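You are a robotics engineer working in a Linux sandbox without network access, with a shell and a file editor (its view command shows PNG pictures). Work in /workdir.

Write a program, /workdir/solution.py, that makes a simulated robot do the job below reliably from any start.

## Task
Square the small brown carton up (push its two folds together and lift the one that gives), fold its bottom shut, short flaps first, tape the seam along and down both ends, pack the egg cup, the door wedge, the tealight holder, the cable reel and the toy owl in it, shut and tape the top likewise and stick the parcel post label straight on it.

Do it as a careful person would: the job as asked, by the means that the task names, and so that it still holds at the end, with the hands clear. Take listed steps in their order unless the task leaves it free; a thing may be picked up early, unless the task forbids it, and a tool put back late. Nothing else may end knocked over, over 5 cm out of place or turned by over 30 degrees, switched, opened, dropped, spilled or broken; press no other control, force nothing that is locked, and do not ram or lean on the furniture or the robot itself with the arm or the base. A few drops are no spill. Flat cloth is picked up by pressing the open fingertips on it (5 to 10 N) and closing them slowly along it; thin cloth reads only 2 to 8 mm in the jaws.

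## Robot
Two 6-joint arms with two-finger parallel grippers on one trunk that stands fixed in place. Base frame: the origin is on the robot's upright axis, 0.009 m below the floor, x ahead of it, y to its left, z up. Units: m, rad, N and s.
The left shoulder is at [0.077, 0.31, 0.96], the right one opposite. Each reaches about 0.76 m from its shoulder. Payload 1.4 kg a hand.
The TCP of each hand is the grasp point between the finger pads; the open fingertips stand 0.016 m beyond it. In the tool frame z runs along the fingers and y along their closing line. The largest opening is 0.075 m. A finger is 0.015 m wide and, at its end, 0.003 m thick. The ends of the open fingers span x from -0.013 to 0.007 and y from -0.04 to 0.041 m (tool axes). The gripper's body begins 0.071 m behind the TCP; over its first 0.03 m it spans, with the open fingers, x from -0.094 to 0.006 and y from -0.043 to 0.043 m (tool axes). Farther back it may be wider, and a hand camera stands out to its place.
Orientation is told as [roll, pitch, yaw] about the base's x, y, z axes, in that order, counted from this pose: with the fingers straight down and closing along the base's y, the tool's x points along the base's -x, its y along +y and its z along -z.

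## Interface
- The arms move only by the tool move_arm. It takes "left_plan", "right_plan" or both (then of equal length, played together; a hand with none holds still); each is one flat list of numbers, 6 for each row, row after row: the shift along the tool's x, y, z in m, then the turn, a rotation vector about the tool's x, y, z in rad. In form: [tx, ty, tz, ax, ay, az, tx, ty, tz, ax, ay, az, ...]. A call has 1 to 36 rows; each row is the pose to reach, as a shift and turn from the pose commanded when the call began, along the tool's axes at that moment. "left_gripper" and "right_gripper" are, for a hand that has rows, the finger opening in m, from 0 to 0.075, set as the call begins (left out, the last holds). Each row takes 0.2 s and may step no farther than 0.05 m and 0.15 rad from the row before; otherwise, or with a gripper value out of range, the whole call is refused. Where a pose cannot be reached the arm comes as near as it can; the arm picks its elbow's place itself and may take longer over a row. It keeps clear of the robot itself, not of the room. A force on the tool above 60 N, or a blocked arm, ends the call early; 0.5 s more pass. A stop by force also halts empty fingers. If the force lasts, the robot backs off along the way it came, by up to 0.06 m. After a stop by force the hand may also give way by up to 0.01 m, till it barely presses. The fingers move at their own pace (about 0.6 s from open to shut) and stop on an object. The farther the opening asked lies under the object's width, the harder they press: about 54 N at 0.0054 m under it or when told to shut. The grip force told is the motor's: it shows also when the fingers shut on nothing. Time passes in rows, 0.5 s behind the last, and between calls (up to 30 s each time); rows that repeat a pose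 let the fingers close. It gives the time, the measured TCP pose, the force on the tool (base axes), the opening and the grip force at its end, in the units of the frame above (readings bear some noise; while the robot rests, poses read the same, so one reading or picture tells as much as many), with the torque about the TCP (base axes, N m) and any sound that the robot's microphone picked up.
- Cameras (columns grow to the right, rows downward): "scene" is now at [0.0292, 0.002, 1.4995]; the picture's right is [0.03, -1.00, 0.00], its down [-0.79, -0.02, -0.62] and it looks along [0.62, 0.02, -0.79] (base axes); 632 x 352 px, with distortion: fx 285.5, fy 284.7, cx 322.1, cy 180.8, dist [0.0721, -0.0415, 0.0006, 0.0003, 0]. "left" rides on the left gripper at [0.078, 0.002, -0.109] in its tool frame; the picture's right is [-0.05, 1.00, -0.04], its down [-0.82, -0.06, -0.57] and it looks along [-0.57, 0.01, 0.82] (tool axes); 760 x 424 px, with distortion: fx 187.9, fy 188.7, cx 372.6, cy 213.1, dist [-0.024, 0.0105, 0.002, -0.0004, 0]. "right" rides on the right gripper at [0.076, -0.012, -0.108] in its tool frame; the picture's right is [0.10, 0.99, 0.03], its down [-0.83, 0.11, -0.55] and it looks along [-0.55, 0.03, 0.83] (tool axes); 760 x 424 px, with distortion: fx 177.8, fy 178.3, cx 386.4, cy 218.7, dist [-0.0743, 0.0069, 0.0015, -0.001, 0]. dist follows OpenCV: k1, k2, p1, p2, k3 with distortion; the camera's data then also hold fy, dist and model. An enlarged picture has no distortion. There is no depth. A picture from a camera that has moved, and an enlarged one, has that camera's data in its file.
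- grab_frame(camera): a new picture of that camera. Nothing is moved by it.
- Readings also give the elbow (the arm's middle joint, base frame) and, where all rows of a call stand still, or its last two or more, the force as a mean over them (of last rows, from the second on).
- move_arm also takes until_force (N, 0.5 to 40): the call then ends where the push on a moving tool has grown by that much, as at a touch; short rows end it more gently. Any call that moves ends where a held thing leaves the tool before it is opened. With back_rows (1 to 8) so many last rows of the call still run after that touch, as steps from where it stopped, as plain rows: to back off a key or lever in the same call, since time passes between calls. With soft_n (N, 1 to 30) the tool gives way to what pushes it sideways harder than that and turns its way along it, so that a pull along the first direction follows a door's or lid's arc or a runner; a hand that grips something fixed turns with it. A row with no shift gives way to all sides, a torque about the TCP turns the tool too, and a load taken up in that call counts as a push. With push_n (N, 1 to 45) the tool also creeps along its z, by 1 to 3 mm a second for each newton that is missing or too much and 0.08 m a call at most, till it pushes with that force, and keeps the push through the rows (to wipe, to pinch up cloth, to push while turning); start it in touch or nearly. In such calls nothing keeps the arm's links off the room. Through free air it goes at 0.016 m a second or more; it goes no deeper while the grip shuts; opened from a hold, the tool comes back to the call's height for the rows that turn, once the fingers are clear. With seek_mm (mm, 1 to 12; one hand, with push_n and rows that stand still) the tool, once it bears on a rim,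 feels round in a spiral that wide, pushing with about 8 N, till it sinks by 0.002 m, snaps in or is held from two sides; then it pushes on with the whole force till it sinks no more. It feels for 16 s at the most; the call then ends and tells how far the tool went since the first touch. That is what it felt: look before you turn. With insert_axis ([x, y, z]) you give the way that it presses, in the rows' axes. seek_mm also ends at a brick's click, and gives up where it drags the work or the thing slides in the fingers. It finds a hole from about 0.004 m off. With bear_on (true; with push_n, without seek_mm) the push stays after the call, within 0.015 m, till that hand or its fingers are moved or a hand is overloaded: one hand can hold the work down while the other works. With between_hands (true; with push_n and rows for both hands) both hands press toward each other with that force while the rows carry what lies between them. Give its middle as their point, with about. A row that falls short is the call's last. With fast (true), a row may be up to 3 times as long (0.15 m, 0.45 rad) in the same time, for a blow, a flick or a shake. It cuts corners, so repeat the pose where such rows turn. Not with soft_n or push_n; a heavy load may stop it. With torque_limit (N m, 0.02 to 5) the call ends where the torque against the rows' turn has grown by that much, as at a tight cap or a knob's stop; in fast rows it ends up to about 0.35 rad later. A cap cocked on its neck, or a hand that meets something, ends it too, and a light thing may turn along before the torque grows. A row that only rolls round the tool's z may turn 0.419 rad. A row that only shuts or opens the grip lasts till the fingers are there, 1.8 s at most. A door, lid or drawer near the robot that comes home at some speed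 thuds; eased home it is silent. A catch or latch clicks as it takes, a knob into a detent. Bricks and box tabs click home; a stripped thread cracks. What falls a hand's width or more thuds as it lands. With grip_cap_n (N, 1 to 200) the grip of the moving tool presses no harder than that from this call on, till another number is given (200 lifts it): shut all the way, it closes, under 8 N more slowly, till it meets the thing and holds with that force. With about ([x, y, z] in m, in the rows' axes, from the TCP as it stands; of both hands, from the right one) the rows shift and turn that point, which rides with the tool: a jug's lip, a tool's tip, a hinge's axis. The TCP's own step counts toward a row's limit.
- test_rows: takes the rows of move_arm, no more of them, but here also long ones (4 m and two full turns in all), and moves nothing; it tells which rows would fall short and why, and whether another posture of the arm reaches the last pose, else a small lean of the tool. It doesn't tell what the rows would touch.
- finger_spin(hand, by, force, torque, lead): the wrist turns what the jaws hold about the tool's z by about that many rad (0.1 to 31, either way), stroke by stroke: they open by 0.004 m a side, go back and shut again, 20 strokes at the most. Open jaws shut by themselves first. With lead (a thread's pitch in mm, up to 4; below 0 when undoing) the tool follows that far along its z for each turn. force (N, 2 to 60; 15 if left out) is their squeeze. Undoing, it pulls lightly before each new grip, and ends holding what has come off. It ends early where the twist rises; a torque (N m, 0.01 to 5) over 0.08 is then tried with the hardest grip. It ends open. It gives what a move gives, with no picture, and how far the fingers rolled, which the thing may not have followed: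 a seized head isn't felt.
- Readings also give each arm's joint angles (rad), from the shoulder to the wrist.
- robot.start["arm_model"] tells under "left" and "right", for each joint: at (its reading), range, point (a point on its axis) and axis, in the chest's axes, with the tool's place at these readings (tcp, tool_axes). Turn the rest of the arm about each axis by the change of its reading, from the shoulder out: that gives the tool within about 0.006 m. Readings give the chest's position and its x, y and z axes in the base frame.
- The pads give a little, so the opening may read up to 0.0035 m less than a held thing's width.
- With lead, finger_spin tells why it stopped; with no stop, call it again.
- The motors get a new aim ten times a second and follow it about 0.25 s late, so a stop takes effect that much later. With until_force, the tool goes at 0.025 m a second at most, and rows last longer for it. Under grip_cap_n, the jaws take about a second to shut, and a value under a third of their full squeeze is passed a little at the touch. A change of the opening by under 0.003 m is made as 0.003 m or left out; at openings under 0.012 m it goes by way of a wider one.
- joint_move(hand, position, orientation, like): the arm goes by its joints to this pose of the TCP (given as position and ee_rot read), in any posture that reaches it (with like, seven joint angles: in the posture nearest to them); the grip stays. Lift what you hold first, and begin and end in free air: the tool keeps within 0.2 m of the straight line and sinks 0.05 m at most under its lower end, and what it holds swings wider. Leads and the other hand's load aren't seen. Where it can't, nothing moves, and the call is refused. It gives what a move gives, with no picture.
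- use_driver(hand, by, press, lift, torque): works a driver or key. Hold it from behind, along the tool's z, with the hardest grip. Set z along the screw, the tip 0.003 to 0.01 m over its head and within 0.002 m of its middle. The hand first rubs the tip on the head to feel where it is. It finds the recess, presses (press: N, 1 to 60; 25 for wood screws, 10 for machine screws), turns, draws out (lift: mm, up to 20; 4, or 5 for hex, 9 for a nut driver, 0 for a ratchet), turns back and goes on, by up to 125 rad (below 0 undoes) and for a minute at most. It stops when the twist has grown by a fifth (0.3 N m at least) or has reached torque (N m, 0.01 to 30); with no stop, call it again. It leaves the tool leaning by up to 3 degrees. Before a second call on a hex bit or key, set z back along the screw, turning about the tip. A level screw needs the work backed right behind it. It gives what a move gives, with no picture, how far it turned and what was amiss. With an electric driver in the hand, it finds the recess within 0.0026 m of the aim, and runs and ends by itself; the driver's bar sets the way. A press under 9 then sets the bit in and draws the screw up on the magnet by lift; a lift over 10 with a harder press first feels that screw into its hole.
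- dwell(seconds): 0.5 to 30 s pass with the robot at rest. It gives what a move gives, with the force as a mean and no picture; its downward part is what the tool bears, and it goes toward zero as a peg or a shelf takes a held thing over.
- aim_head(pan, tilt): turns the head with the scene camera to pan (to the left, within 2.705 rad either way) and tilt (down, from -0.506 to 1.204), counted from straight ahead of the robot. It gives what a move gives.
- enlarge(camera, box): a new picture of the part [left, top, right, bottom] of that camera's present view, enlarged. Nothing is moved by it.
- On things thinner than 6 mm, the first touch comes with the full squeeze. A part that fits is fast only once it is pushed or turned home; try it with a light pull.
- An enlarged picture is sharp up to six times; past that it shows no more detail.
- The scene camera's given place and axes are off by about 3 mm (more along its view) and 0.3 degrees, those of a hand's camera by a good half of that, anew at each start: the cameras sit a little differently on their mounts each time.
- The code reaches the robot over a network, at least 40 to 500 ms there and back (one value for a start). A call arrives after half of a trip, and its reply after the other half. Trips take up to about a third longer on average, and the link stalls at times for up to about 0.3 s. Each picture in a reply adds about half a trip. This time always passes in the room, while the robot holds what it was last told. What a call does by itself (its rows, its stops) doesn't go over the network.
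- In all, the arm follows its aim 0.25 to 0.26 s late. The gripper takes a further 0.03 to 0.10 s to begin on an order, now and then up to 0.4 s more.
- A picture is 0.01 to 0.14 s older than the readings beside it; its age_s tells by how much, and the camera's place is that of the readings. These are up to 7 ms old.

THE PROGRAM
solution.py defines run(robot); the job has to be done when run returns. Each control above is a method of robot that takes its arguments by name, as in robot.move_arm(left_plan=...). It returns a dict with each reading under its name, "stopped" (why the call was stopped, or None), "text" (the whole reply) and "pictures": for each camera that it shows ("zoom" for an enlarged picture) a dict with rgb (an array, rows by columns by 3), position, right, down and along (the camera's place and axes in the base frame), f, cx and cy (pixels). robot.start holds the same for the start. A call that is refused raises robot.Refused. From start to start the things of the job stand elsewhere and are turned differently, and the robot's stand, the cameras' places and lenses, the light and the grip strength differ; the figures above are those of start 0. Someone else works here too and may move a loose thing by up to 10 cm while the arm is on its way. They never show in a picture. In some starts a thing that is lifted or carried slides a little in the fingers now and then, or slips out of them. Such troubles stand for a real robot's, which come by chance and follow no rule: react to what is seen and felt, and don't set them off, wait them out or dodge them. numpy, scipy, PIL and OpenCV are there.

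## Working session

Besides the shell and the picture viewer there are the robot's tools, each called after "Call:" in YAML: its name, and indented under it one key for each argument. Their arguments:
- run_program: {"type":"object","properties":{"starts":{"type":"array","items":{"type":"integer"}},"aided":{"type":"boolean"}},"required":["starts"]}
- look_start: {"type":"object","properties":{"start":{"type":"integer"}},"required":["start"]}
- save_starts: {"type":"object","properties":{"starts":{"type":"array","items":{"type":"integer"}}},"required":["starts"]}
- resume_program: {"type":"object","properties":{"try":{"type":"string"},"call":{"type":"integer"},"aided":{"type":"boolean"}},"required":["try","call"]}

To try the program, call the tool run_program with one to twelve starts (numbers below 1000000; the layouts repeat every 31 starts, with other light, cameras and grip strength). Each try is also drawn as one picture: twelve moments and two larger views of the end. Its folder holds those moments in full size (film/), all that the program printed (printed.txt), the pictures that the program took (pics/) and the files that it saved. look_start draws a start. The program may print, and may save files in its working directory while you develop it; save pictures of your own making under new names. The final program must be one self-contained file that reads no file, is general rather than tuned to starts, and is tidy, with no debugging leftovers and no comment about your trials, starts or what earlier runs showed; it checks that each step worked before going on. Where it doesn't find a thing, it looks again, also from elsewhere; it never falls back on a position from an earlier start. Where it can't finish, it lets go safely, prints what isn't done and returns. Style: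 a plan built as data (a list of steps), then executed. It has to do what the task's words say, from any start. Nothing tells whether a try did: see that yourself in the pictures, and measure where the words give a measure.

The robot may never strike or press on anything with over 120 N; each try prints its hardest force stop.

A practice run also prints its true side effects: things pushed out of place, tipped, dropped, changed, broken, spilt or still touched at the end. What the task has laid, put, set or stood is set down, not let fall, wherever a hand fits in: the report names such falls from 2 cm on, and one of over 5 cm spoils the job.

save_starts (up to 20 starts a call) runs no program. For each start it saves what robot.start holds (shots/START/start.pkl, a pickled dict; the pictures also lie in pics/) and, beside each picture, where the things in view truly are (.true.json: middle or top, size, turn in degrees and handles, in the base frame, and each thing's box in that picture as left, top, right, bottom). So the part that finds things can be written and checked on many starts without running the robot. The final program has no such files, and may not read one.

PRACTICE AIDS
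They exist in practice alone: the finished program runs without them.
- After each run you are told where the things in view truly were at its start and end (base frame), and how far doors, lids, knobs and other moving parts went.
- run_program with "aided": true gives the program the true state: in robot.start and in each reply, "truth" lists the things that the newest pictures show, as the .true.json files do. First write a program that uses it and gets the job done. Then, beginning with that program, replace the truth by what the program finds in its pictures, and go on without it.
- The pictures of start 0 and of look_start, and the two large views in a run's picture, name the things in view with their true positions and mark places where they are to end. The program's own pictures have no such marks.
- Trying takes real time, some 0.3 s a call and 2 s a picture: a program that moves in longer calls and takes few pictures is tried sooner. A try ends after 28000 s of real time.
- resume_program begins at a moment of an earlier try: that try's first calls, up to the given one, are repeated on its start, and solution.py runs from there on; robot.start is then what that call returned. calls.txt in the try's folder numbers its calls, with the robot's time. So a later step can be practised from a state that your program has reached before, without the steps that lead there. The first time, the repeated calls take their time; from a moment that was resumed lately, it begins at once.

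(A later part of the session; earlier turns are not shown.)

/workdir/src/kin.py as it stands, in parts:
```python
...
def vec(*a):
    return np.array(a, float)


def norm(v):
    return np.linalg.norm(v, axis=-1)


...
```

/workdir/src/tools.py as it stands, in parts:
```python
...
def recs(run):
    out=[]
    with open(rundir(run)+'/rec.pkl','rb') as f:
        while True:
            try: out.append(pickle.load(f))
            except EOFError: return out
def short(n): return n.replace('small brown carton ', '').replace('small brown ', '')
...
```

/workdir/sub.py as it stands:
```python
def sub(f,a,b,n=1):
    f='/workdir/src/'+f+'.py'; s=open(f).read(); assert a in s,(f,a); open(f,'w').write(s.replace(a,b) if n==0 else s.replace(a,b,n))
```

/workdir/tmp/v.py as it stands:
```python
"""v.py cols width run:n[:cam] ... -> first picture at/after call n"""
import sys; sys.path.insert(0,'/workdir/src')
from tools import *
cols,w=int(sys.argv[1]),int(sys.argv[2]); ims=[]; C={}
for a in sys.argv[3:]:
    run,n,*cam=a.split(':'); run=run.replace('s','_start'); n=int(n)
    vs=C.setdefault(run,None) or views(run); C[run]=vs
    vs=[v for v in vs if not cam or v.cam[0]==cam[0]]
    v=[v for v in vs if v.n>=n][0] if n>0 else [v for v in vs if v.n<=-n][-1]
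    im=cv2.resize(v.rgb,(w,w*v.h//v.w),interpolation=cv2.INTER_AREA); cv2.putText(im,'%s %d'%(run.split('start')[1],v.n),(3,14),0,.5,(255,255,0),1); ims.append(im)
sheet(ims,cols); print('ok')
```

```bash
cd /workdir && A='lw' ./lg 064_start5 150 | grep -v '^ true\|^gun\|^carton' | sed -n '/===== square/,/XXXXX/p' | head -17 | tail -11; A='[lr]bf' ./lg 064_start16 175 | grep -v '^ true\|^gun' | sed -n '/===== fold the short bottom flaps attempt 0/,/===== fold the short bottom flaps attempt 1/p' | grep "gain" | sed -n '10~2p' | sed 's/\[0\.3.*90 / /'; A='[fb]bf' ./lg 064_start16 175 | sed -n '/===== fold the long bottom flaps attempt 0/,/===== tape the bottom/p' | grep "gain\|XXX\|====" | sed 's/\[0\.3[^]]*\]//' | awk '/gain/{n++; if(n%2==0)next} {print}'
```

```text
choose square_up r [0] 0.00 
>> [([-1, -4, -5]), ([-3, 1, -2])] [0.2 -4.1 -6.1] [-1.2 6.2 -0.3] [0.472, -0.079, 0.747] -90.0 0 lw=2
>> [([-1, -5, -3]), ([-1, 6, -1])] [0.1 -11.4 -6.3] [-0.2 15.7 0.4] [0.472, -0.078, 0.747] -89.0 0 lw=12
>> [([-2, -3, -4]), ([1, 5, 0])] [0 -5.4 -6.7] [-0.5 7.8 0.1] [0.472, -0.078, 0.747] -89.0 0 lw=31
>> [([-1, -2, -4]), ([2, 1, 0])] [-0.2 -1.1 -2.3] [1.4 3.9 -3.1] [0.472, -0.079, 0.749] -89.0 1 lw=58
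>> [([-1, -2, -4]), ([1, 3, 1])] [-0.2 -0.7 -2.3] [1.7 3 -2.2] [0.471, -0.08, 0.75] -89.0 0 lw=86
>> [([0, -1, -6]), ([-5, -15, -26])] [0.2 0.6 0.8] [-0.5 0.9 -2.1] [0.457, -0.012, 0.747] -89.0 0 lw=97
>> [([0, -1, -6]), ([-5, -14, -16])] [0.2 0.6 0.8] [-0.2 1.4 -2.5] [0.453, 0.033, 0.747] -92.0 0 lw=99
>> held [0.2 0.6 0.8] [-0.2 1.4 -2.5] [0.453, 0.033, 0.747] -92.0 0 lw=99
XXXXX the carton is not square call 131
===== square the carton up attempt 1 call 133 t 375.4 cpu 13
>> 2.9 1.8 gain 1.33 [-6 3 3] [1.4 -4.3 -10.2] [0.8 6.6 -12.6]  lbf=63 rbf=63
>> 2.9 1.8 gain 1.46 [-5 3 3] [1.1 -4 -10.5] [-0.1 6.7 -12.2]  lbf=63 rbf=63
>> 2.9 1.9 gain 1.50 [-3 3 2] [1 -4 -10.6] [-0.9 6.5 -10.1]  lbf=64 rbf=63
>> 3.0 1.9 gain 1.50 [-3 3 2] [1 -4 -10.9] [-0.9 6.8 -10.2]  lbf=65 rbf=64
>> 3.0 1.9 gain 1.50 [-3 3 2] [0.7 -3.6 -10.5] [-0.9 7.2 -10.6]  lbf=65 rbf=64
>> 3.0 1.9 gain 1.50 [-2 2 2] [0.8 -3.8 -10.9] [-1.3 7.2 -9.1]  lbf=65 rbf=64
>> 3.0 1.9 gain 1.50 [-2 3 3] [0.9 -4 -11 ] [-1.5 7.2 -8.3]  lbf=66 rbf=64
>> 3.0 2.2 gain 1.50 [14 0 1] [-0.3 -1 -5.9] [-0.4 5.9 -4.4]  lbf=91 rbf=74
>> 3.3 2.8 gain 1.50 [15 2 1] [-0.8 1 -2.8] [0.1 4.2 -2.6]  lbf=107 rbf=88
>> 3.9 3.3 gain 1.50 [9 1 0] [0.1 1.5 -2 ] [1.1 2.9 -3.3]  lbf=120 rbf=99
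>> 4.4 3.3 gain 1.50 [6 3 1] [0.5 1.5 -2.3] [2.2 2.4 -7 ]  lbf=129 rbf=100
>> 4.4 3.4 gain 1.50 [5 2 -1] [0.2 1.8 -1.4] [2.6 2.3 -6.8]  lbf=135 rbf=101
>> 4.5 3.4 gain 1.50 [4 3 0] [0.2 2.2 -0.9] [3.1 2.4 -8.4]  lbf=135 rbf=101
>> 4.5 3.4 gain 1.50 [3 3 0] [0.2 2.2 -0.9] [3.1 2.4 -8.3]  lbf=135 rbf=102
===== fold the long bottom flaps attempt 0 call 256 t 742.1 cpu 24
>> 1.1 0.9 gain 1.00 [0 0 4] [2.8 -0.3 0 ] [-3.6 0.5 -1.3]  -95.0 90 bbf=14 fbf=29
>> 3.6 3.1 gain 1.00 [-3 1 3] [3.9 -0.3 -0.1] [-6.5 0.7 -2.8]  -95.0 89 bbf=42 fbf=29
>> 4.6 3.7 gain 1.21 [-2 2 2] [4.3 -0.6 -0.8] [-6.3 1 -4.3]  -95.0 90 bbf=51 fbf=29
>> 5.1 4.3 gain 1.46 [-3 1 2] [4.2 -0.6 -0.8] [-6.7 1.1 -4.2]  -95.0 90 bbf=62 fbf=29
>> 5.8 5.2 gain 1.50 [-6 2 1] [2.4 -0.3 -0.6] [-5.6 -0.4 -2.8]  -95.0 90 bbf=80 fbf=29
>> 6.0 5.5 gain 1.50 [-6 3 2] [1.6 -0.2 -0.4] [-4.8 -0.2 -3.7]  -95.0 90 bbf=88 fbf=29
>> 6.0 5.5 gain 1.50 [-6 2 2] [1.6 -0.2 -0.4] [-4.9 0.4 -4.4]  -95.0 90 bbf=88 fbf=29
>> 6.0 5.6 gain 1.50 [-7 2 1] [1.6 -0.2 -0.4] [-4.7 1.2 -5.1]  -95.0 90 bbf=89 fbf=29
>> 6.0 5.6 gain 1.50 [-6 2 2] [1.6 -0.2 -0.4] [-4.4 1.9 -5.5]  -95.0 90 bbf=89 fbf=29
XXXXX a flap does not give call 291
===== fold the long bottom flaps attempt 1 call 298 t 846.8 cpu 29
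>> 1.1 2.1 gain 1.00 [-3 4 2] [1.7 -0.2 -0.2] [-2.1 0.8 -2.6]  -95.0 90 bbf=71 fbf=29
>> 5.3 5.1 gain 1.00 [-6 3 1] [0.5 -0.1 -0.1] [-1.8 2.2 -6.8]  -95.0 90 bbf=90 fbf=29
>> 6.0 5.3 gain 1.10 [-5 4 1] [0.2 -0.1 -0.3] [-2 3.4 -10.8]  -95.0 90 bbf=90 fbf=29
>> 6.0 5.3 gain 1.33 [-5 3 1]  [-2.2 4.2 -12.1] [0.349, -0.158, 0.871] -95.0 90 bbf=90 fbf=29
>> 6.0 5.3 gain 1.50 [-5 3 1]  [-2.4 4.1 -11.8] [0.349, -0.158, 0.871] -95.0 90 bbf=90 fbf=29
>> 6.0 5.3 gain 1.50 [-5 3 1]  [-2.7 3.9 -11 ] [0.349, -0.158, 0.871] -95.0 90 bbf=90 fbf=29
>> 6.0 5.3 gain 1.50 [-4 3 1]  [-3.1 3.3 -9.8] [0.349, -0.158, 0.871] -95.0 90 bbf=90 fbf=29
>> 6.0 5.4 gain 1.50 [-4 3 1] [0.5 -0.2 -0.4] [-3.3 3.2 -9.2]  -95.0 90 bbf=90 fbf=29
>> 6.0 5.4 gain 1.50 [-4 3 0] [0.5 -0.2 -0.4] [-3.4 3.1 -9 ]  -95.0 90 bbf=90 fbf=29
XXXXX a flap does not give call 321
===== fold the long bottom flaps attempt 2 call 327 t 909.2 cpu 33
>> 1.1 2.3 gain 1.00 [-4 2 3] [1.9 -0.4 -0.2] [-2.1 -0.3 -0.9]  -95.0 90 bbf=73 fbf=29
>> 5.5 5.4 gain 1.00 [-6 2 1] [1.7 -1.4 -0.9] [-2.4 0.1 -4.4]  -95.0 90 bbf=90 fbf=29
>> 6.0 5.5 gain 1.10 [-5 2 1] [0.8 -0.6 -0.4] [-2.7 1.2 -7.9]  -95.0 90 bbf=90 fbf=29
>> 1.1 1.5 gain 1.00 [2 -9 4] [2.9 -1.3 -2.2] [-1.8 0.5 -21.9]  -95.0 90 bbf=90 fbf=41
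>> 4.6 4.9 gain 1.00 [0 3 0] [3.2 -2.4 -5.9] [-1.6 0.3 -21.6]  -95.0 90 bbf=90 fbf=76
===== tape the bottom seam from one end attempt 0 call 348 t 989.5 cpu 36
```

```bash
cd /workdir && cat > tmp/e.py <<'E'
from sub import sub
sub('fold', "done, gain, offsets = 0.0, 1.0, {h", "done, gain, slack, offsets = 0.0, 1.0, 0.006, {h")
sub('fold', "goal, reached = min(done + 1.1, last), []", "goal, reached, left_over = min(done + 1.1, last), [], []")
sub('fold', "            reached.append(places[k])\n", "            reached.append(places[k])\n            left_over.append(norm(arcs[h][-1] - arcs[h][k]))\n")
sub('fold', "        if goal == last and min(reached) > last - 0.35:\n", "        slack += 0.0012 * (goal == last)\n        if goal == last and max(left_over) < slack:\n")
E
PYTHONPATH=. python3 tmp/e.py; cat > tmp/mv.py <<'E'
"""mv.py run name...: when things moved (truth)"""
import sys; sys.path.insert(0,'/workdir/src')
from tools import *
last={}
for r in recs(sys.argv[1].replace('s','_start')):
    for t in r.get('truth',[]):
        n=short(t['name'])
        if any(a in n for a in sys.argv[2:]) and ('centre' in t or 'top' in t):
            c=vec(*t.get('centre',t.get('top')))
            if n not in last or norm(c-last[n])>.006: print(r['n'],n,c,t.get('yaw'),t.get('tilt')); last[n]=c
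E
python3 tmp/mv.py 064s16 tray wedge; ./lg 064_start16 150 | grep -v '^ true\|^gun\|^carton' | sed -n '/===== pack the door wedge attempt 0/,/===== pack the tea/p' | grep -v "^>> \[" | head -40
```

```text
1 door wedge [0.644 0.119 0.765] -103.0 0
16 order tray [0.572 0.099 0.752] 87.0 0
112 door wedge [0.641 0.112 0.765] -100.0 0
112 order tray [0.57  0.089 0.752] 90.0 0
113 door wedge [0.647 0.125 0.765] -105.0 0
118 order tray [0.574 0.108 0.752] 85.0 0
121 door wedge [0.649 0.119 0.765] -105.0 0
121 order tray [0.575 0.102 0.752] 85.0 0
122 door wedge [0.653 0.148 0.765] -106.0 0
127 order tray [0.58  0.133 0.752] 83.0 0
130 door wedge [0.652 0.139 0.765] -106.0 0
130 order tray [0.579 0.123 0.752] 84.0 0
132 door wedge [0.652 0.148 0.765] -106.0 0
132 order tray [0.579 0.135 0.752] 84.0 0
137 door wedge [0.651 0.155 0.765] -108.0 0
137 order tray [0.578 0.144 0.752] 82.0 0
140 door wedge [0.652 0.162 0.765] -108.0 0
140 order tray [0.579 0.151 0.752] 82.0 0
513 door wedge [0.665 0.158 0.765] -109.0 0
514 door wedge [0.68  0.154 0.765] -105.0 0
514 order tray [0.586 0.154 0.752] 79.0 0
528 door wedge [0.688 0.147 0.765] -108.0 1
528 order tray [0.595 0.152 0.752] 76.0 0
529 door wedge [0.678 0.152 0.765] -119.0 0
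532 door wedge [0.685 0.152 0.765] -121.0 0
535 door wedge [0.67  0.155 0.765] -120.0 0
===== pack the door wedge attempt 0 call 506 t 1421.0 cpu 52
item door wedge [0.652 0.164 0.760] 0.0016
choose grip_for_packing r [0, 30] 1300.34 [1000 1000]
item door wedge [0.652 0.164 0.760] 0.0016
item door wedge [0.653 0.159 0.760] 0.0011
hover door wedge [2 -5 0] 3.0
take left door wedge 0.014 0.034 [10 -2 14]
XXXXX the door wedge is not in the hand call 515
===== pack the door wedge attempt 1 call 519 t 1450.0 cpu 53
item door wedge [0.682 0.153 0.760] 0.0016
item door wedge [0.681 0.153 0.760] 0.0013
choose grip_for_packing r [0, 30] 1301.16 [1000.1 1000 ]
item door wedge [0.682 0.153 0.760] 0.0013
item door wedge [0.684 0.148 0.760] 0.0012
hover door wedge [3 -4 0] 0.2
take left door wedge 0.044 0.035 [2 0 6]
 !! stopped in row 6 (left hand): the held thing left the tool; the commanded pose is now the measured one
XXXXX the move was stopped: stopped in row 6 (left hand): the held thing left the tool; the commanded pose is now the measured one call 529
===== pack the door wedge attempt 2 call 537 t 1481.9 cpu 54
```

```bash
cd /workdir && sed -n '/===== pack the door wedge attempt 0/,/XXXXX/p' runs/064_start16/log.txt | grep -v "enlarge\|^item\|^carton\|true" | cut -c1-120 | tail -16; python3 tmp/v.py 3 560 064s16:-510:s 064s16:508:l 064s16:515:s 064s16:520:l 064s16:530:s 064s16:538:l
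```

```text
#509 move_arm t=1428.0 {'left_gripper': 0.0634}
     l [0.6577 0.1872 0.8433 | -30.2 -3.3 76.8] F[-4.4, 0.8, -0.4] w0.0631
#510 grab_frame t=None {'camera': 'left'}
hover door wedge [ 2. -5. -0.] 3.0
#511 move_arm t=1429.7 
     l [0.6609 0.1848 0.8167 | -30.3 -3.7 74.8] F[-1.1, 0.7, 0.7] w0.0631
#512 move_arm t=1430.7 
     l [0.6625 0.1822 0.8131 | -30.9 -3.8 74.6] F[0.3, 0.2, 0.5] w0.0631
#513 move_arm t=1432.4 
     l [0.6774 0.1797 0.8051 | -35.3 -3.6 74.5] F[-1.0, 0.5, 6.1] w0.0628
#514 move_arm t=1439.2 {'grip_cap_n': 14, 'left_gripper': 0.0}
     l [0.6703 0.1801 0.7831 | -33.4 -3.1 74.2] F[-1.3, -0.6, 2.5] w0.0140
take left door wedge 0.014 0.0347 [10. -2. 14.]
#515 move_arm t=1441.0 {'left_gripper': 0.0634}
     l [0.6685 0.1814 0.7821 | -32.8 -3.4 74.3] F[-0.6, 0.5, 1.3] w0.0637
XXXXX the door wedge is not in the hand call 515Traceback (most recent call last):
  File "/workdir/tmp/v.py", line 9, in <module>
    v=[v for v in vs if v.n>=n][0] if n>0 else [v for v in vs if v.n<=-n][-1]
      ~~~~~~~~~~~~~~~~~~~~~~~~~^^^
IndexError: list index out of range
```

View /workdir/tmp/a.png

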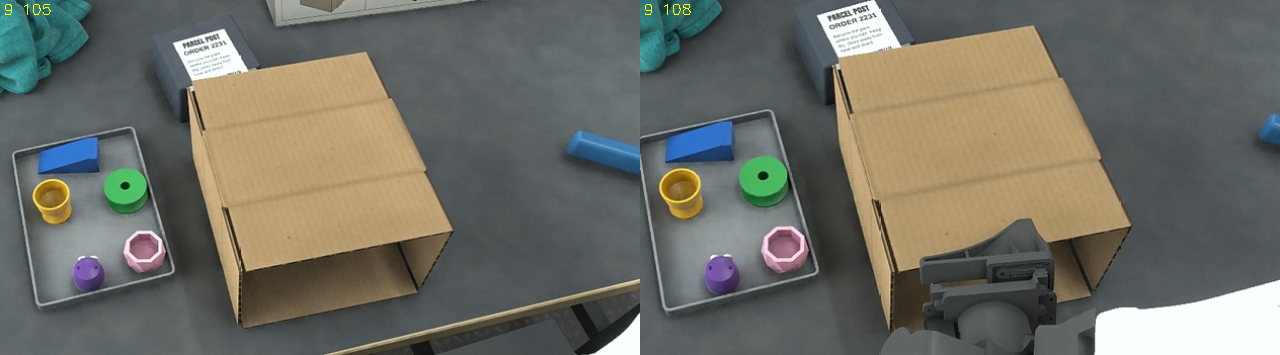

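```bash
cd /workdir && python3 tmp/v.py 2 640 064s16:-510:s 064s16:508:l 064s16:515:s 064s16:520:l
```

```text
ok
```

View /workdir/tmp/a.png

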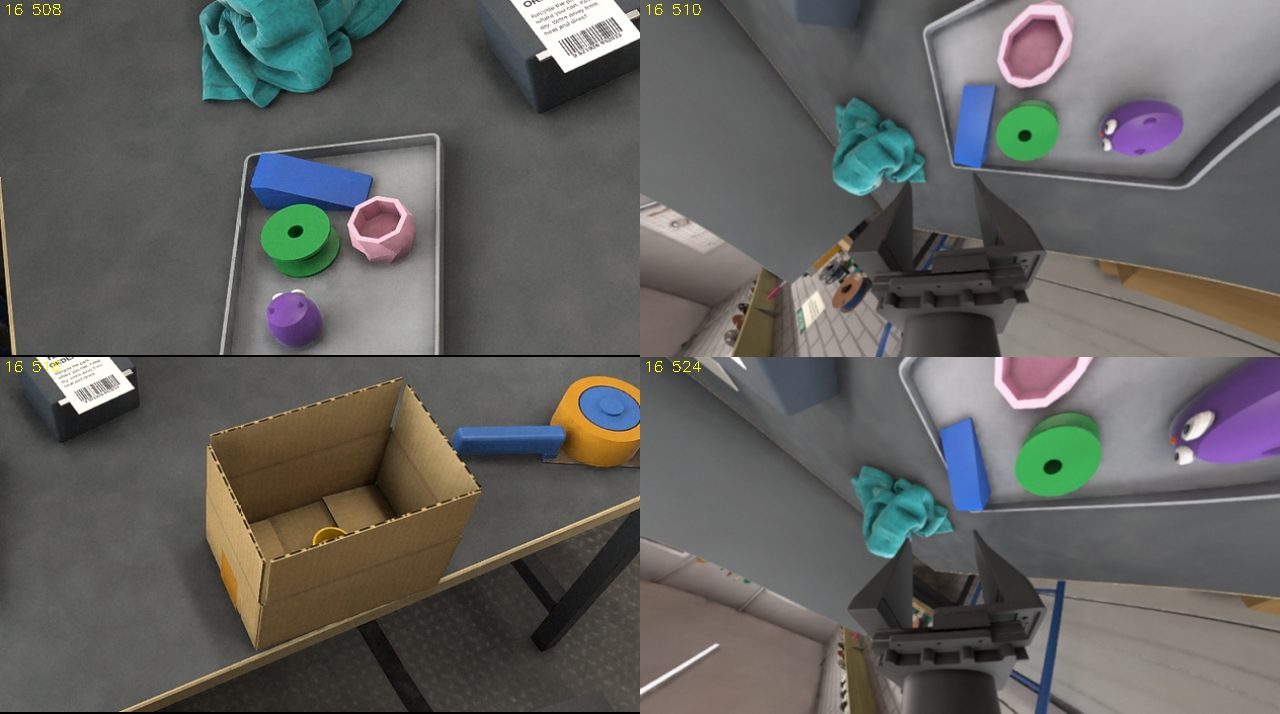

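```bash
cd /workdir && grep -n "^ITEMS" -A8 src/find.py; grep -n "^def see_item" -A28 src/find.py; grep -n "^def patches" -A25 src/*.py | cut -d- -f3- | cut -c1-170
```

```text
197:ITEMS = {'egg cup': (YELLOW, turned_part((.02, 0), (.023, .042))),
198-         'door wedge': (BLUE, vec(*[(x, y, z) for x, z in ((-.04, 0), (-.04, .032), (.04, 0), (.04, .003)) for y in (-.017, .017)])),
199-         'tealight holder': (PINK, turned_part((.024, 0), (.0275, .012), (.0225, .031))),
200-         'cable reel': (GREEN, turned_part((.026, 0), (.026, .026))),
201-         'toy owl': (PURPLE, turned_part((.014, .003), (.02, .014), (.02, .024), (.016, .034), (.008, .041)))}
202-
203-
204-def see_item(view, level, name, floor):
205-    """A box round the thing; floor(eye, point) gives the height that it would stand at, or None where it cannot be."""
204:def see_item(view, level, name, floor):
205-    """A box round the thing; floor(eye, point) gives the height that it would stand at, or None where it cannot be."""
206-    colour, hull = ITEMS[name]
207-    half, fits = np.ptp(hull, axis=0) / 2, []
208-    long = int(half[0] > 1.5 * half[1])
209-    masks = [bridged(opened(coloured(view, level, colour + vec(0, 0, more)), 3), 12 * millimetre(view, level)) for more in (0, 0.12)]
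210-    for patch in (patch for mask in masks for patch in patches(view, mask, level + half[2], 0.0004, 0.008)):
211-        foot = floor(view.pose.p, patch.pose.p)
212-        for turn in () if foot is None else (0, math.pi)[:1 + long]:
213-            def pose(x):
214-                return level_pose(*patch.pose.p[:2] + x[:2], foot, long * (bearing(patch.pose.R[:, 0]) + turn + x[2]))
215-
216-            x, misfit = fit_hulls(view, [patch], lambda x: [pose(x).at(hull * (1 + x[3]))], vec(.03, .03, 1, .03))
217-            fits.append((misfit + 0.02 * abs(x[3]), Box(pose(x) * Pose(half * UP), half * (1 + x[3]))))
218-    misfit, box = min(fits, key=lambda fit: fit[0], default=(1, None))
219-    log('item', name, box and box.pose.p, '%.4f' % misfit)  # DEV
220-    return box if misfit < 0.009 else None
221-
222-
223-# The gun's axes: the origin in its handle, x toward its roller and z along its roll's axle.
224-AXLE = vec(0.127, 0.0265, 0)
225-HUB = AXLE + ring(0.0357, 0.028)
226-GUN_BALLS = np.array([[x, 0, 0, .021] for x in (-.045, -.015, .015, .05)] +
227-                     [[.129 + .028 * math.cos(a), .0265 + .028 * math.sin(a), 0, .033] for a in np.arange(6) * math.pi / 3] +
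228-                     [[.19, -.015, -.005, .026], [.225, -.025, .012, .02], [.225, -.025, -.012, .02]])
229-GUN_HEIGHT, GUN_WEIGHT = 0.029, 5.2
230-
231-# Its parts: each one's layer along z, its colour (1 steel, 2 blue, 3 tape) and the points of its hull.
232-GUN_PARTS = [(-2, 1, np.c_[vec((.055, -.02), (.055, .036), (.16, .036), (.24, -.035), (.16, -.027)), np.full(5, -0.027)]),
src/find.py:57:def patches(view, mask, height, least, most=1.0):
    found = [Patch(view, c, height) for c in outlines(mask) if cv2.contourArea(c) > 25 and (view.rays(c[:, 0])[:, 2] < -0.1).all()]
    return [patch for patch in found if least < patch.area < most]


def fit_hulls(view, seen, model, spreads):
    """Varies model(x), which gives points for each patch, till their hulls match; gives x and the misfit in m."""
    ways = np.array([heading(a)[:2] for a in np.arange(32) * math.pi / 16])
    reaches = [(patch.pixels @ ways.T).max(0) for patch in seen]
    x = np.zeros(len(spreads))
    for _ in range(2):
        parts = model(x * spreads)
        outermost = np.vstack([part[(view.project(part) @ ways.T).argmax(0)] for part in parts])
        visible = view.shows(outermost) & ~hidden(view, outermost)
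        scale = np.mean(view.pose.local(outermost)[:, 2]) / view.K[0, 0]

        def misses(x):
            gaps = np.concatenate([(view.project(part) @ ways.T).max(0) - r for part, r in zip(model(x * spreads), reaches)])
            return scale * np.where(visible, gaps, np.minimum(gaps, 0))

        x = least_squares(lambda x: np.r_[misses(x) / 0.0015, x], x, loss='soft_l1').x
    return x * spreads, np.abs(misses(x)).mean() + 0.01 * (visible.mean() < 0.4)


def ring(radius, z, count=24):
    return np.array([radius * heading(a) + z * UP for a in np.arange(count) * 2 * math.pi / count])
```

```bash
cd /workdir && A='[fb].f' ./lg 064_start7 150 | grep -v '^gun\|^item\|^>> [0-9]' | awk '/===== turn the carton end for end/{p=1} p' | grep -v "share 0.[0-5]" | head -34; echo; ./lg 064_start11 150 | grep -v '^gun\|^item\|^carton' | sed -n '/===== turn the carton over attempt 0/,/===== pack/p' | head -24
```

```text
===== turn the carton end for end attempt 0 call 369 t 1044.4 cpu 44
carton [0.384 -0.182 0.860] yaw -87.5 corner 90.5 [1 1 1 2 90 90 90 90] share 0.72 cover 0.99 off [0 0 0]
 true [77 3 -1] -87.0 90 bbf=90 btf=1? fbf=90 ftf=1
tape [0.3 0.3 0.3 0.3]
tape [-0.01 -0.01 -0.02 -0.01]
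steer 0.5 l 0,0,0,0 r 1,0,0,1
carton [0.383 -0.182 0.860] yaw -87.5 corner 90.5 [1 1 1 2 90 90 90 90] share 0.76 cover 0.99 off [0 0 0]
carton [0.392 -0.202 0.860] yaw -121.9 corner 90.8 [2 5 1 2 90 90 90 90] share 0.91 cover 1.00 off [23 -12 0]
 true [66 -42 -1] -122.0 90 bbf=90 btf=1? fbf=90 ftf=1?
carton [0.393 -0.202 0.860] yaw -121.9 corner 90.7 [2 7 1 2 90 90 90 90] share 0.91 cover 0.99 off [0 0 0]
 true [66 -42 -1] -122.0 90 bbf=90 btf=1 fbf=90 ftf=0
tape [0.29 0.29 0.29 0.28]
tape [-0.01 -0.01 -0.01 -0.01]
steer 1.7 l 2,0,0,0,0,1,1 r 3,2,1,1,0,1,1
carton [0.392 -0.202 0.860] yaw -121.8 corner 90.9 [2 8 1 2 90 90 90 90] share 0.82 cover 0.99 off [0 0 0]
carton [0.395 -0.199 0.860] yaw -27.1 corner 90.7 [1 2 5 2 90 90 90 90] share 0.86 cover 1.00 off [26 -10 0]
 true [-35 -69 -1] 153.0 90 bbf=90 btf=1 fbf=90 ftf=0
carton [0.395 -0.199 0.860] yaw -27.1 corner 90.7 [1 2 5 2 90 90 90 90] share 0.82 cover 1.00 off [0 0 0]
 true [-35 -70 -1] 153.0 90 bbf=90 btf=1 fbf=90 ftf=0
tape [0 -0.01 0 -0.01]
tape [0.3 0.29 0.28 0.27]
steer 0.2 l 0,0 r 0,0
carton [0.396 -0.199 0.860] yaw -27.1 corner 90.7 [1 2 5 2 90 90 90 90] share 0.84 cover 1.00 off [0 0 0]
carton [0.396 -0.199 0.860] yaw -27.2 corner 90.7 [1 2 5 2 90 90 90 90] share 0.86 cover 0.99 off [26 -9 0]
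 true [-35 -69 -1] 153.0 90 bbf=90 btf=1 fbf=90 ftf=0
carton [0.396 -0.199 0.860] yaw -27.2 corner 90.6 [1 2 5 3 90 90 90 90] share 0.88 cover 0.99 off [0 0 0]
 true [-35 -69 -1] 153.0 90 bbf=90 btf=1 fbf=90 ftf=0?
tape [0 -0.01 0 0 ]
tape [0.3 0.29 0.28 0.27]
steer 0.2 l 0,0 r 0,0
carton [0.396 -0.199 0.860] yaw -27.2 corner 90.6 [1 2 5 3 90 90 90 90] share 0.89 cover 0.99 off [0 0 0]
carton [0.394 -0.199 0.860] yaw -28.1 corner 90.7 [1 2 5 3 90 90 90 90] share 0.91 cover 0.99 off [25 -10 0]
 true [-35 -69 -1] 152.0 90 bbf=90 btf=1 fbf=90 ftf=0
carton [0.394 -0.2 0.860] yaw -28.1 corner 90.7 [1 2 5 2 90 90 90 90] share 0.86 cover 0.99 off [0 0 0]

===== turn the carton over attempt 0 call 287 t 897.2 cpu 30
steer 0.9 l 0,0,0,0,0,0 r 1,1,1,1,1,1
>> (1, [([-4, 2, -14]), ([-3, 3, -4])]) [0.4 -8.6 -0.1] [-0.1 7.7 0.1] [0.528, -0.197, 0.877] 94.0 87
>> (2, [([-5, 2, -17]), ([0, 3, 2])]) [0.2 -8.2 -0.3] [-0.5 8.5 -1.8] [0.542, -0.212, 0.906] 95.0 85
>> (3, [([-1, 2, 0]), ([2, 2, 2])]) [0.2 -8.8 -0.1] [-1.9 7.6 0 ] [0.56, -0.23, 0.928] 94.0 86
>> (4, [([-2, 2, -1]), ([1, 2, 4])]) [1.2 -9.8 1.8] [-1 7.7 -0.1] [0.564, -0.236, 0.885] 94.0 85
>> (5, [([3, 1, 8]), ([0, 1, 3])]) [0.6 -9.5 0.6] [-1.3 8.3 0.1] [0.572, -0.245, 0.858] 93.0 87
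 true [-77 -2 0] 91.0 90
XXXXX the carton has not turned over call 298
>> [-0.1 1 0.7] [-1.1 -1 0.4] [0.569, -0.248, 0.857] 91.0 90
 true [-77 -2 0] 91.0 90
===== turn the carton over attempt 1 call 303 t 934.2 cpu 32
steer 0.7 l 0,1,0 r 1,1,1
 true [-77 0 0] 90.0 90
steer 1.3 l 0,0,0,0,0,0 r 1,1,1,2,1,1
>> (1, [([-2, 4, -13]), ([-2, 4, -5])]) [-0.6 -9 -0.5] [-1.3 6.4 1 ] [0.528, -0.203, 0.863] 91.0 81
>> (2, [([1, 3, -15]), ([-3, 3, 0])]) [0 -9.3 0.5] [0.5 8.8 -1.3] [0.504, -0.222, 0.824] 89.0 46
>> (3, [([3, 2, 4]), ([-1, 3, -2])]) [-0.5 -9.2 -0.3] [-0.6 7.3 1 ] [0.525, -0.231, 0.849] 89.0 49
>> (4, [([3, 1, 6]), ([0, 3, 5])]) [0 -9.4 0.2] [0.7 7.4 -1.1] [0.526, -0.245, 0.815] 90.0 44
>> (5, [([13, -2, 36]), ([1, 1, 10])]) [-0.6 -9.9 -3.1] [0.6 8.7 -2.1] [0.533, -0.254, 0.805] 89.0 40
 true [0 0 77] 98.0 0
choose lead right [25, 80, -20, -1] 0.59
>> 0.003 [-0.7 -0.3 -1.9] [-0.2 0.3 -0.1] [0.317, -0.325, 0.782] 98.0 79
 true [76 16 0] 102.0 90
```

```bash
cd /workdir && awk '/===== turn the carton end for end/{p=1} p' runs/064_start7/log.txt | grep -v "enlarge\|^item\|^carton\|true\|^tape" | sed -n '/^steer 0.2/,$p' | cut -c1-100 | head -20; A='[fb].f' ./lg 064_start7 150 | grep -v '^gun\|^item\|^>> [0-9]\|^tape\|^carton' | awk '/===== turn the carton end for end attempt 1/{p=1} p' | head -12; python3 tmp/v.py 2 560 064s7:392:s 064s7:403:s
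```

```text
steer 0.2 l 0,0 r 0,0
#393 move_arm t=1119.0 {'left_gripper': 0.0}
     l [0.5102 0.0122 0.8998 | 31.7 -66.2 -125.8] F[-0.8, -0.5, 0.6] w0.0000
#394 move_arm t=1120.7 
     l [0.4504 -0.0867 0.8953 | 57.2 -64.1 -166.9] F[-1.4, 1.4, 0.0] w0.0000
#395 move_arm t=1123.9 {'right_gripper': 0.0}
     r [0.3415 -0.3016 0.8915 | 37.0 54.5 -82.6] F[-0.6, -1.7, 0.8] w0.0000
#397 move_arm t=1125.9 
     l [0.4345 -0.1145 0.9000 | 61.6 -63.5 -172.9] F[1.9, 2.7, 0.1] w0.0000
     r [0.3499 -0.2809 0.8910 | 36.5 55.7 -82.8] F[-2.0, -3.4, 0.1] w0.0000
#398 move_arm t=1128.1 
     l [0.4340 -0.1152 0.8995 | 61.8 -64.5 -172.6] F[4.2, 5.5, 1.6] w0.0000
     r [0.3084 -0.2601 0.8914 | 37.5 55.1 -82.6] F[-2.2, -5.7, -1.6] w0.0000
#399 move_arm t=1129.8 
     l [0.4507 -0.0965 0.8954 | 59.1 -63.9 -168.8] F[-1.7, 0.4, 0.2] w0.0000
     r [0.2850 -0.2736 0.8911 | 37.1 55.5 -82.9] F[0.0, 0.9, 0.1] w0.0000
#401 move_arm t=1138.2 
     l [0.1686 0.5509 0.9854 | -6.2 -6.3 57.5] F[-0.2, 1.7, 0.4] w0.0000
#402 move_arm t=1139.9 
     l [0.0979 0.5236 1.0042 | -0.2 -0.4 74.6] F[0.9, 0.1, -0.3] w0.0000
===== turn the carton end for end attempt 1 call 430 t 1208.0 cpu 50
 true [-36 -69 -1] 152.0 90 bbf=90 btf=1 fbf=90? ftf=0?
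steer 0.3 l 1,1 r 1,0
 true [-54 -56 -1] 136.0 90 bbf=90 btf=1 fbf=90 ftf=1
 true [-54 -56 -1] 136.0 90 bbf=90 btf=1 fbf=90 ftf=1
steer 1.0 l 1,0,1,1 r 2,2,1,1
 true [-75 -15 -1] 101.0 90 bbf=90 btf=1? fbf=90 ftf=1?
steer 0.3 l 0,0 r 1,1
 true [-76 -8 -1] 96.0 90 bbf=90 btf=1? fbf=90 ftf=1?
===== tape the bottom seam from the other end attempt 0 call 455 t 1267.9 cpu 53
hover tape gun [3 -6 0] 1.0
take right tape gun 0.022 0.023 [3 0 3]
ok
```

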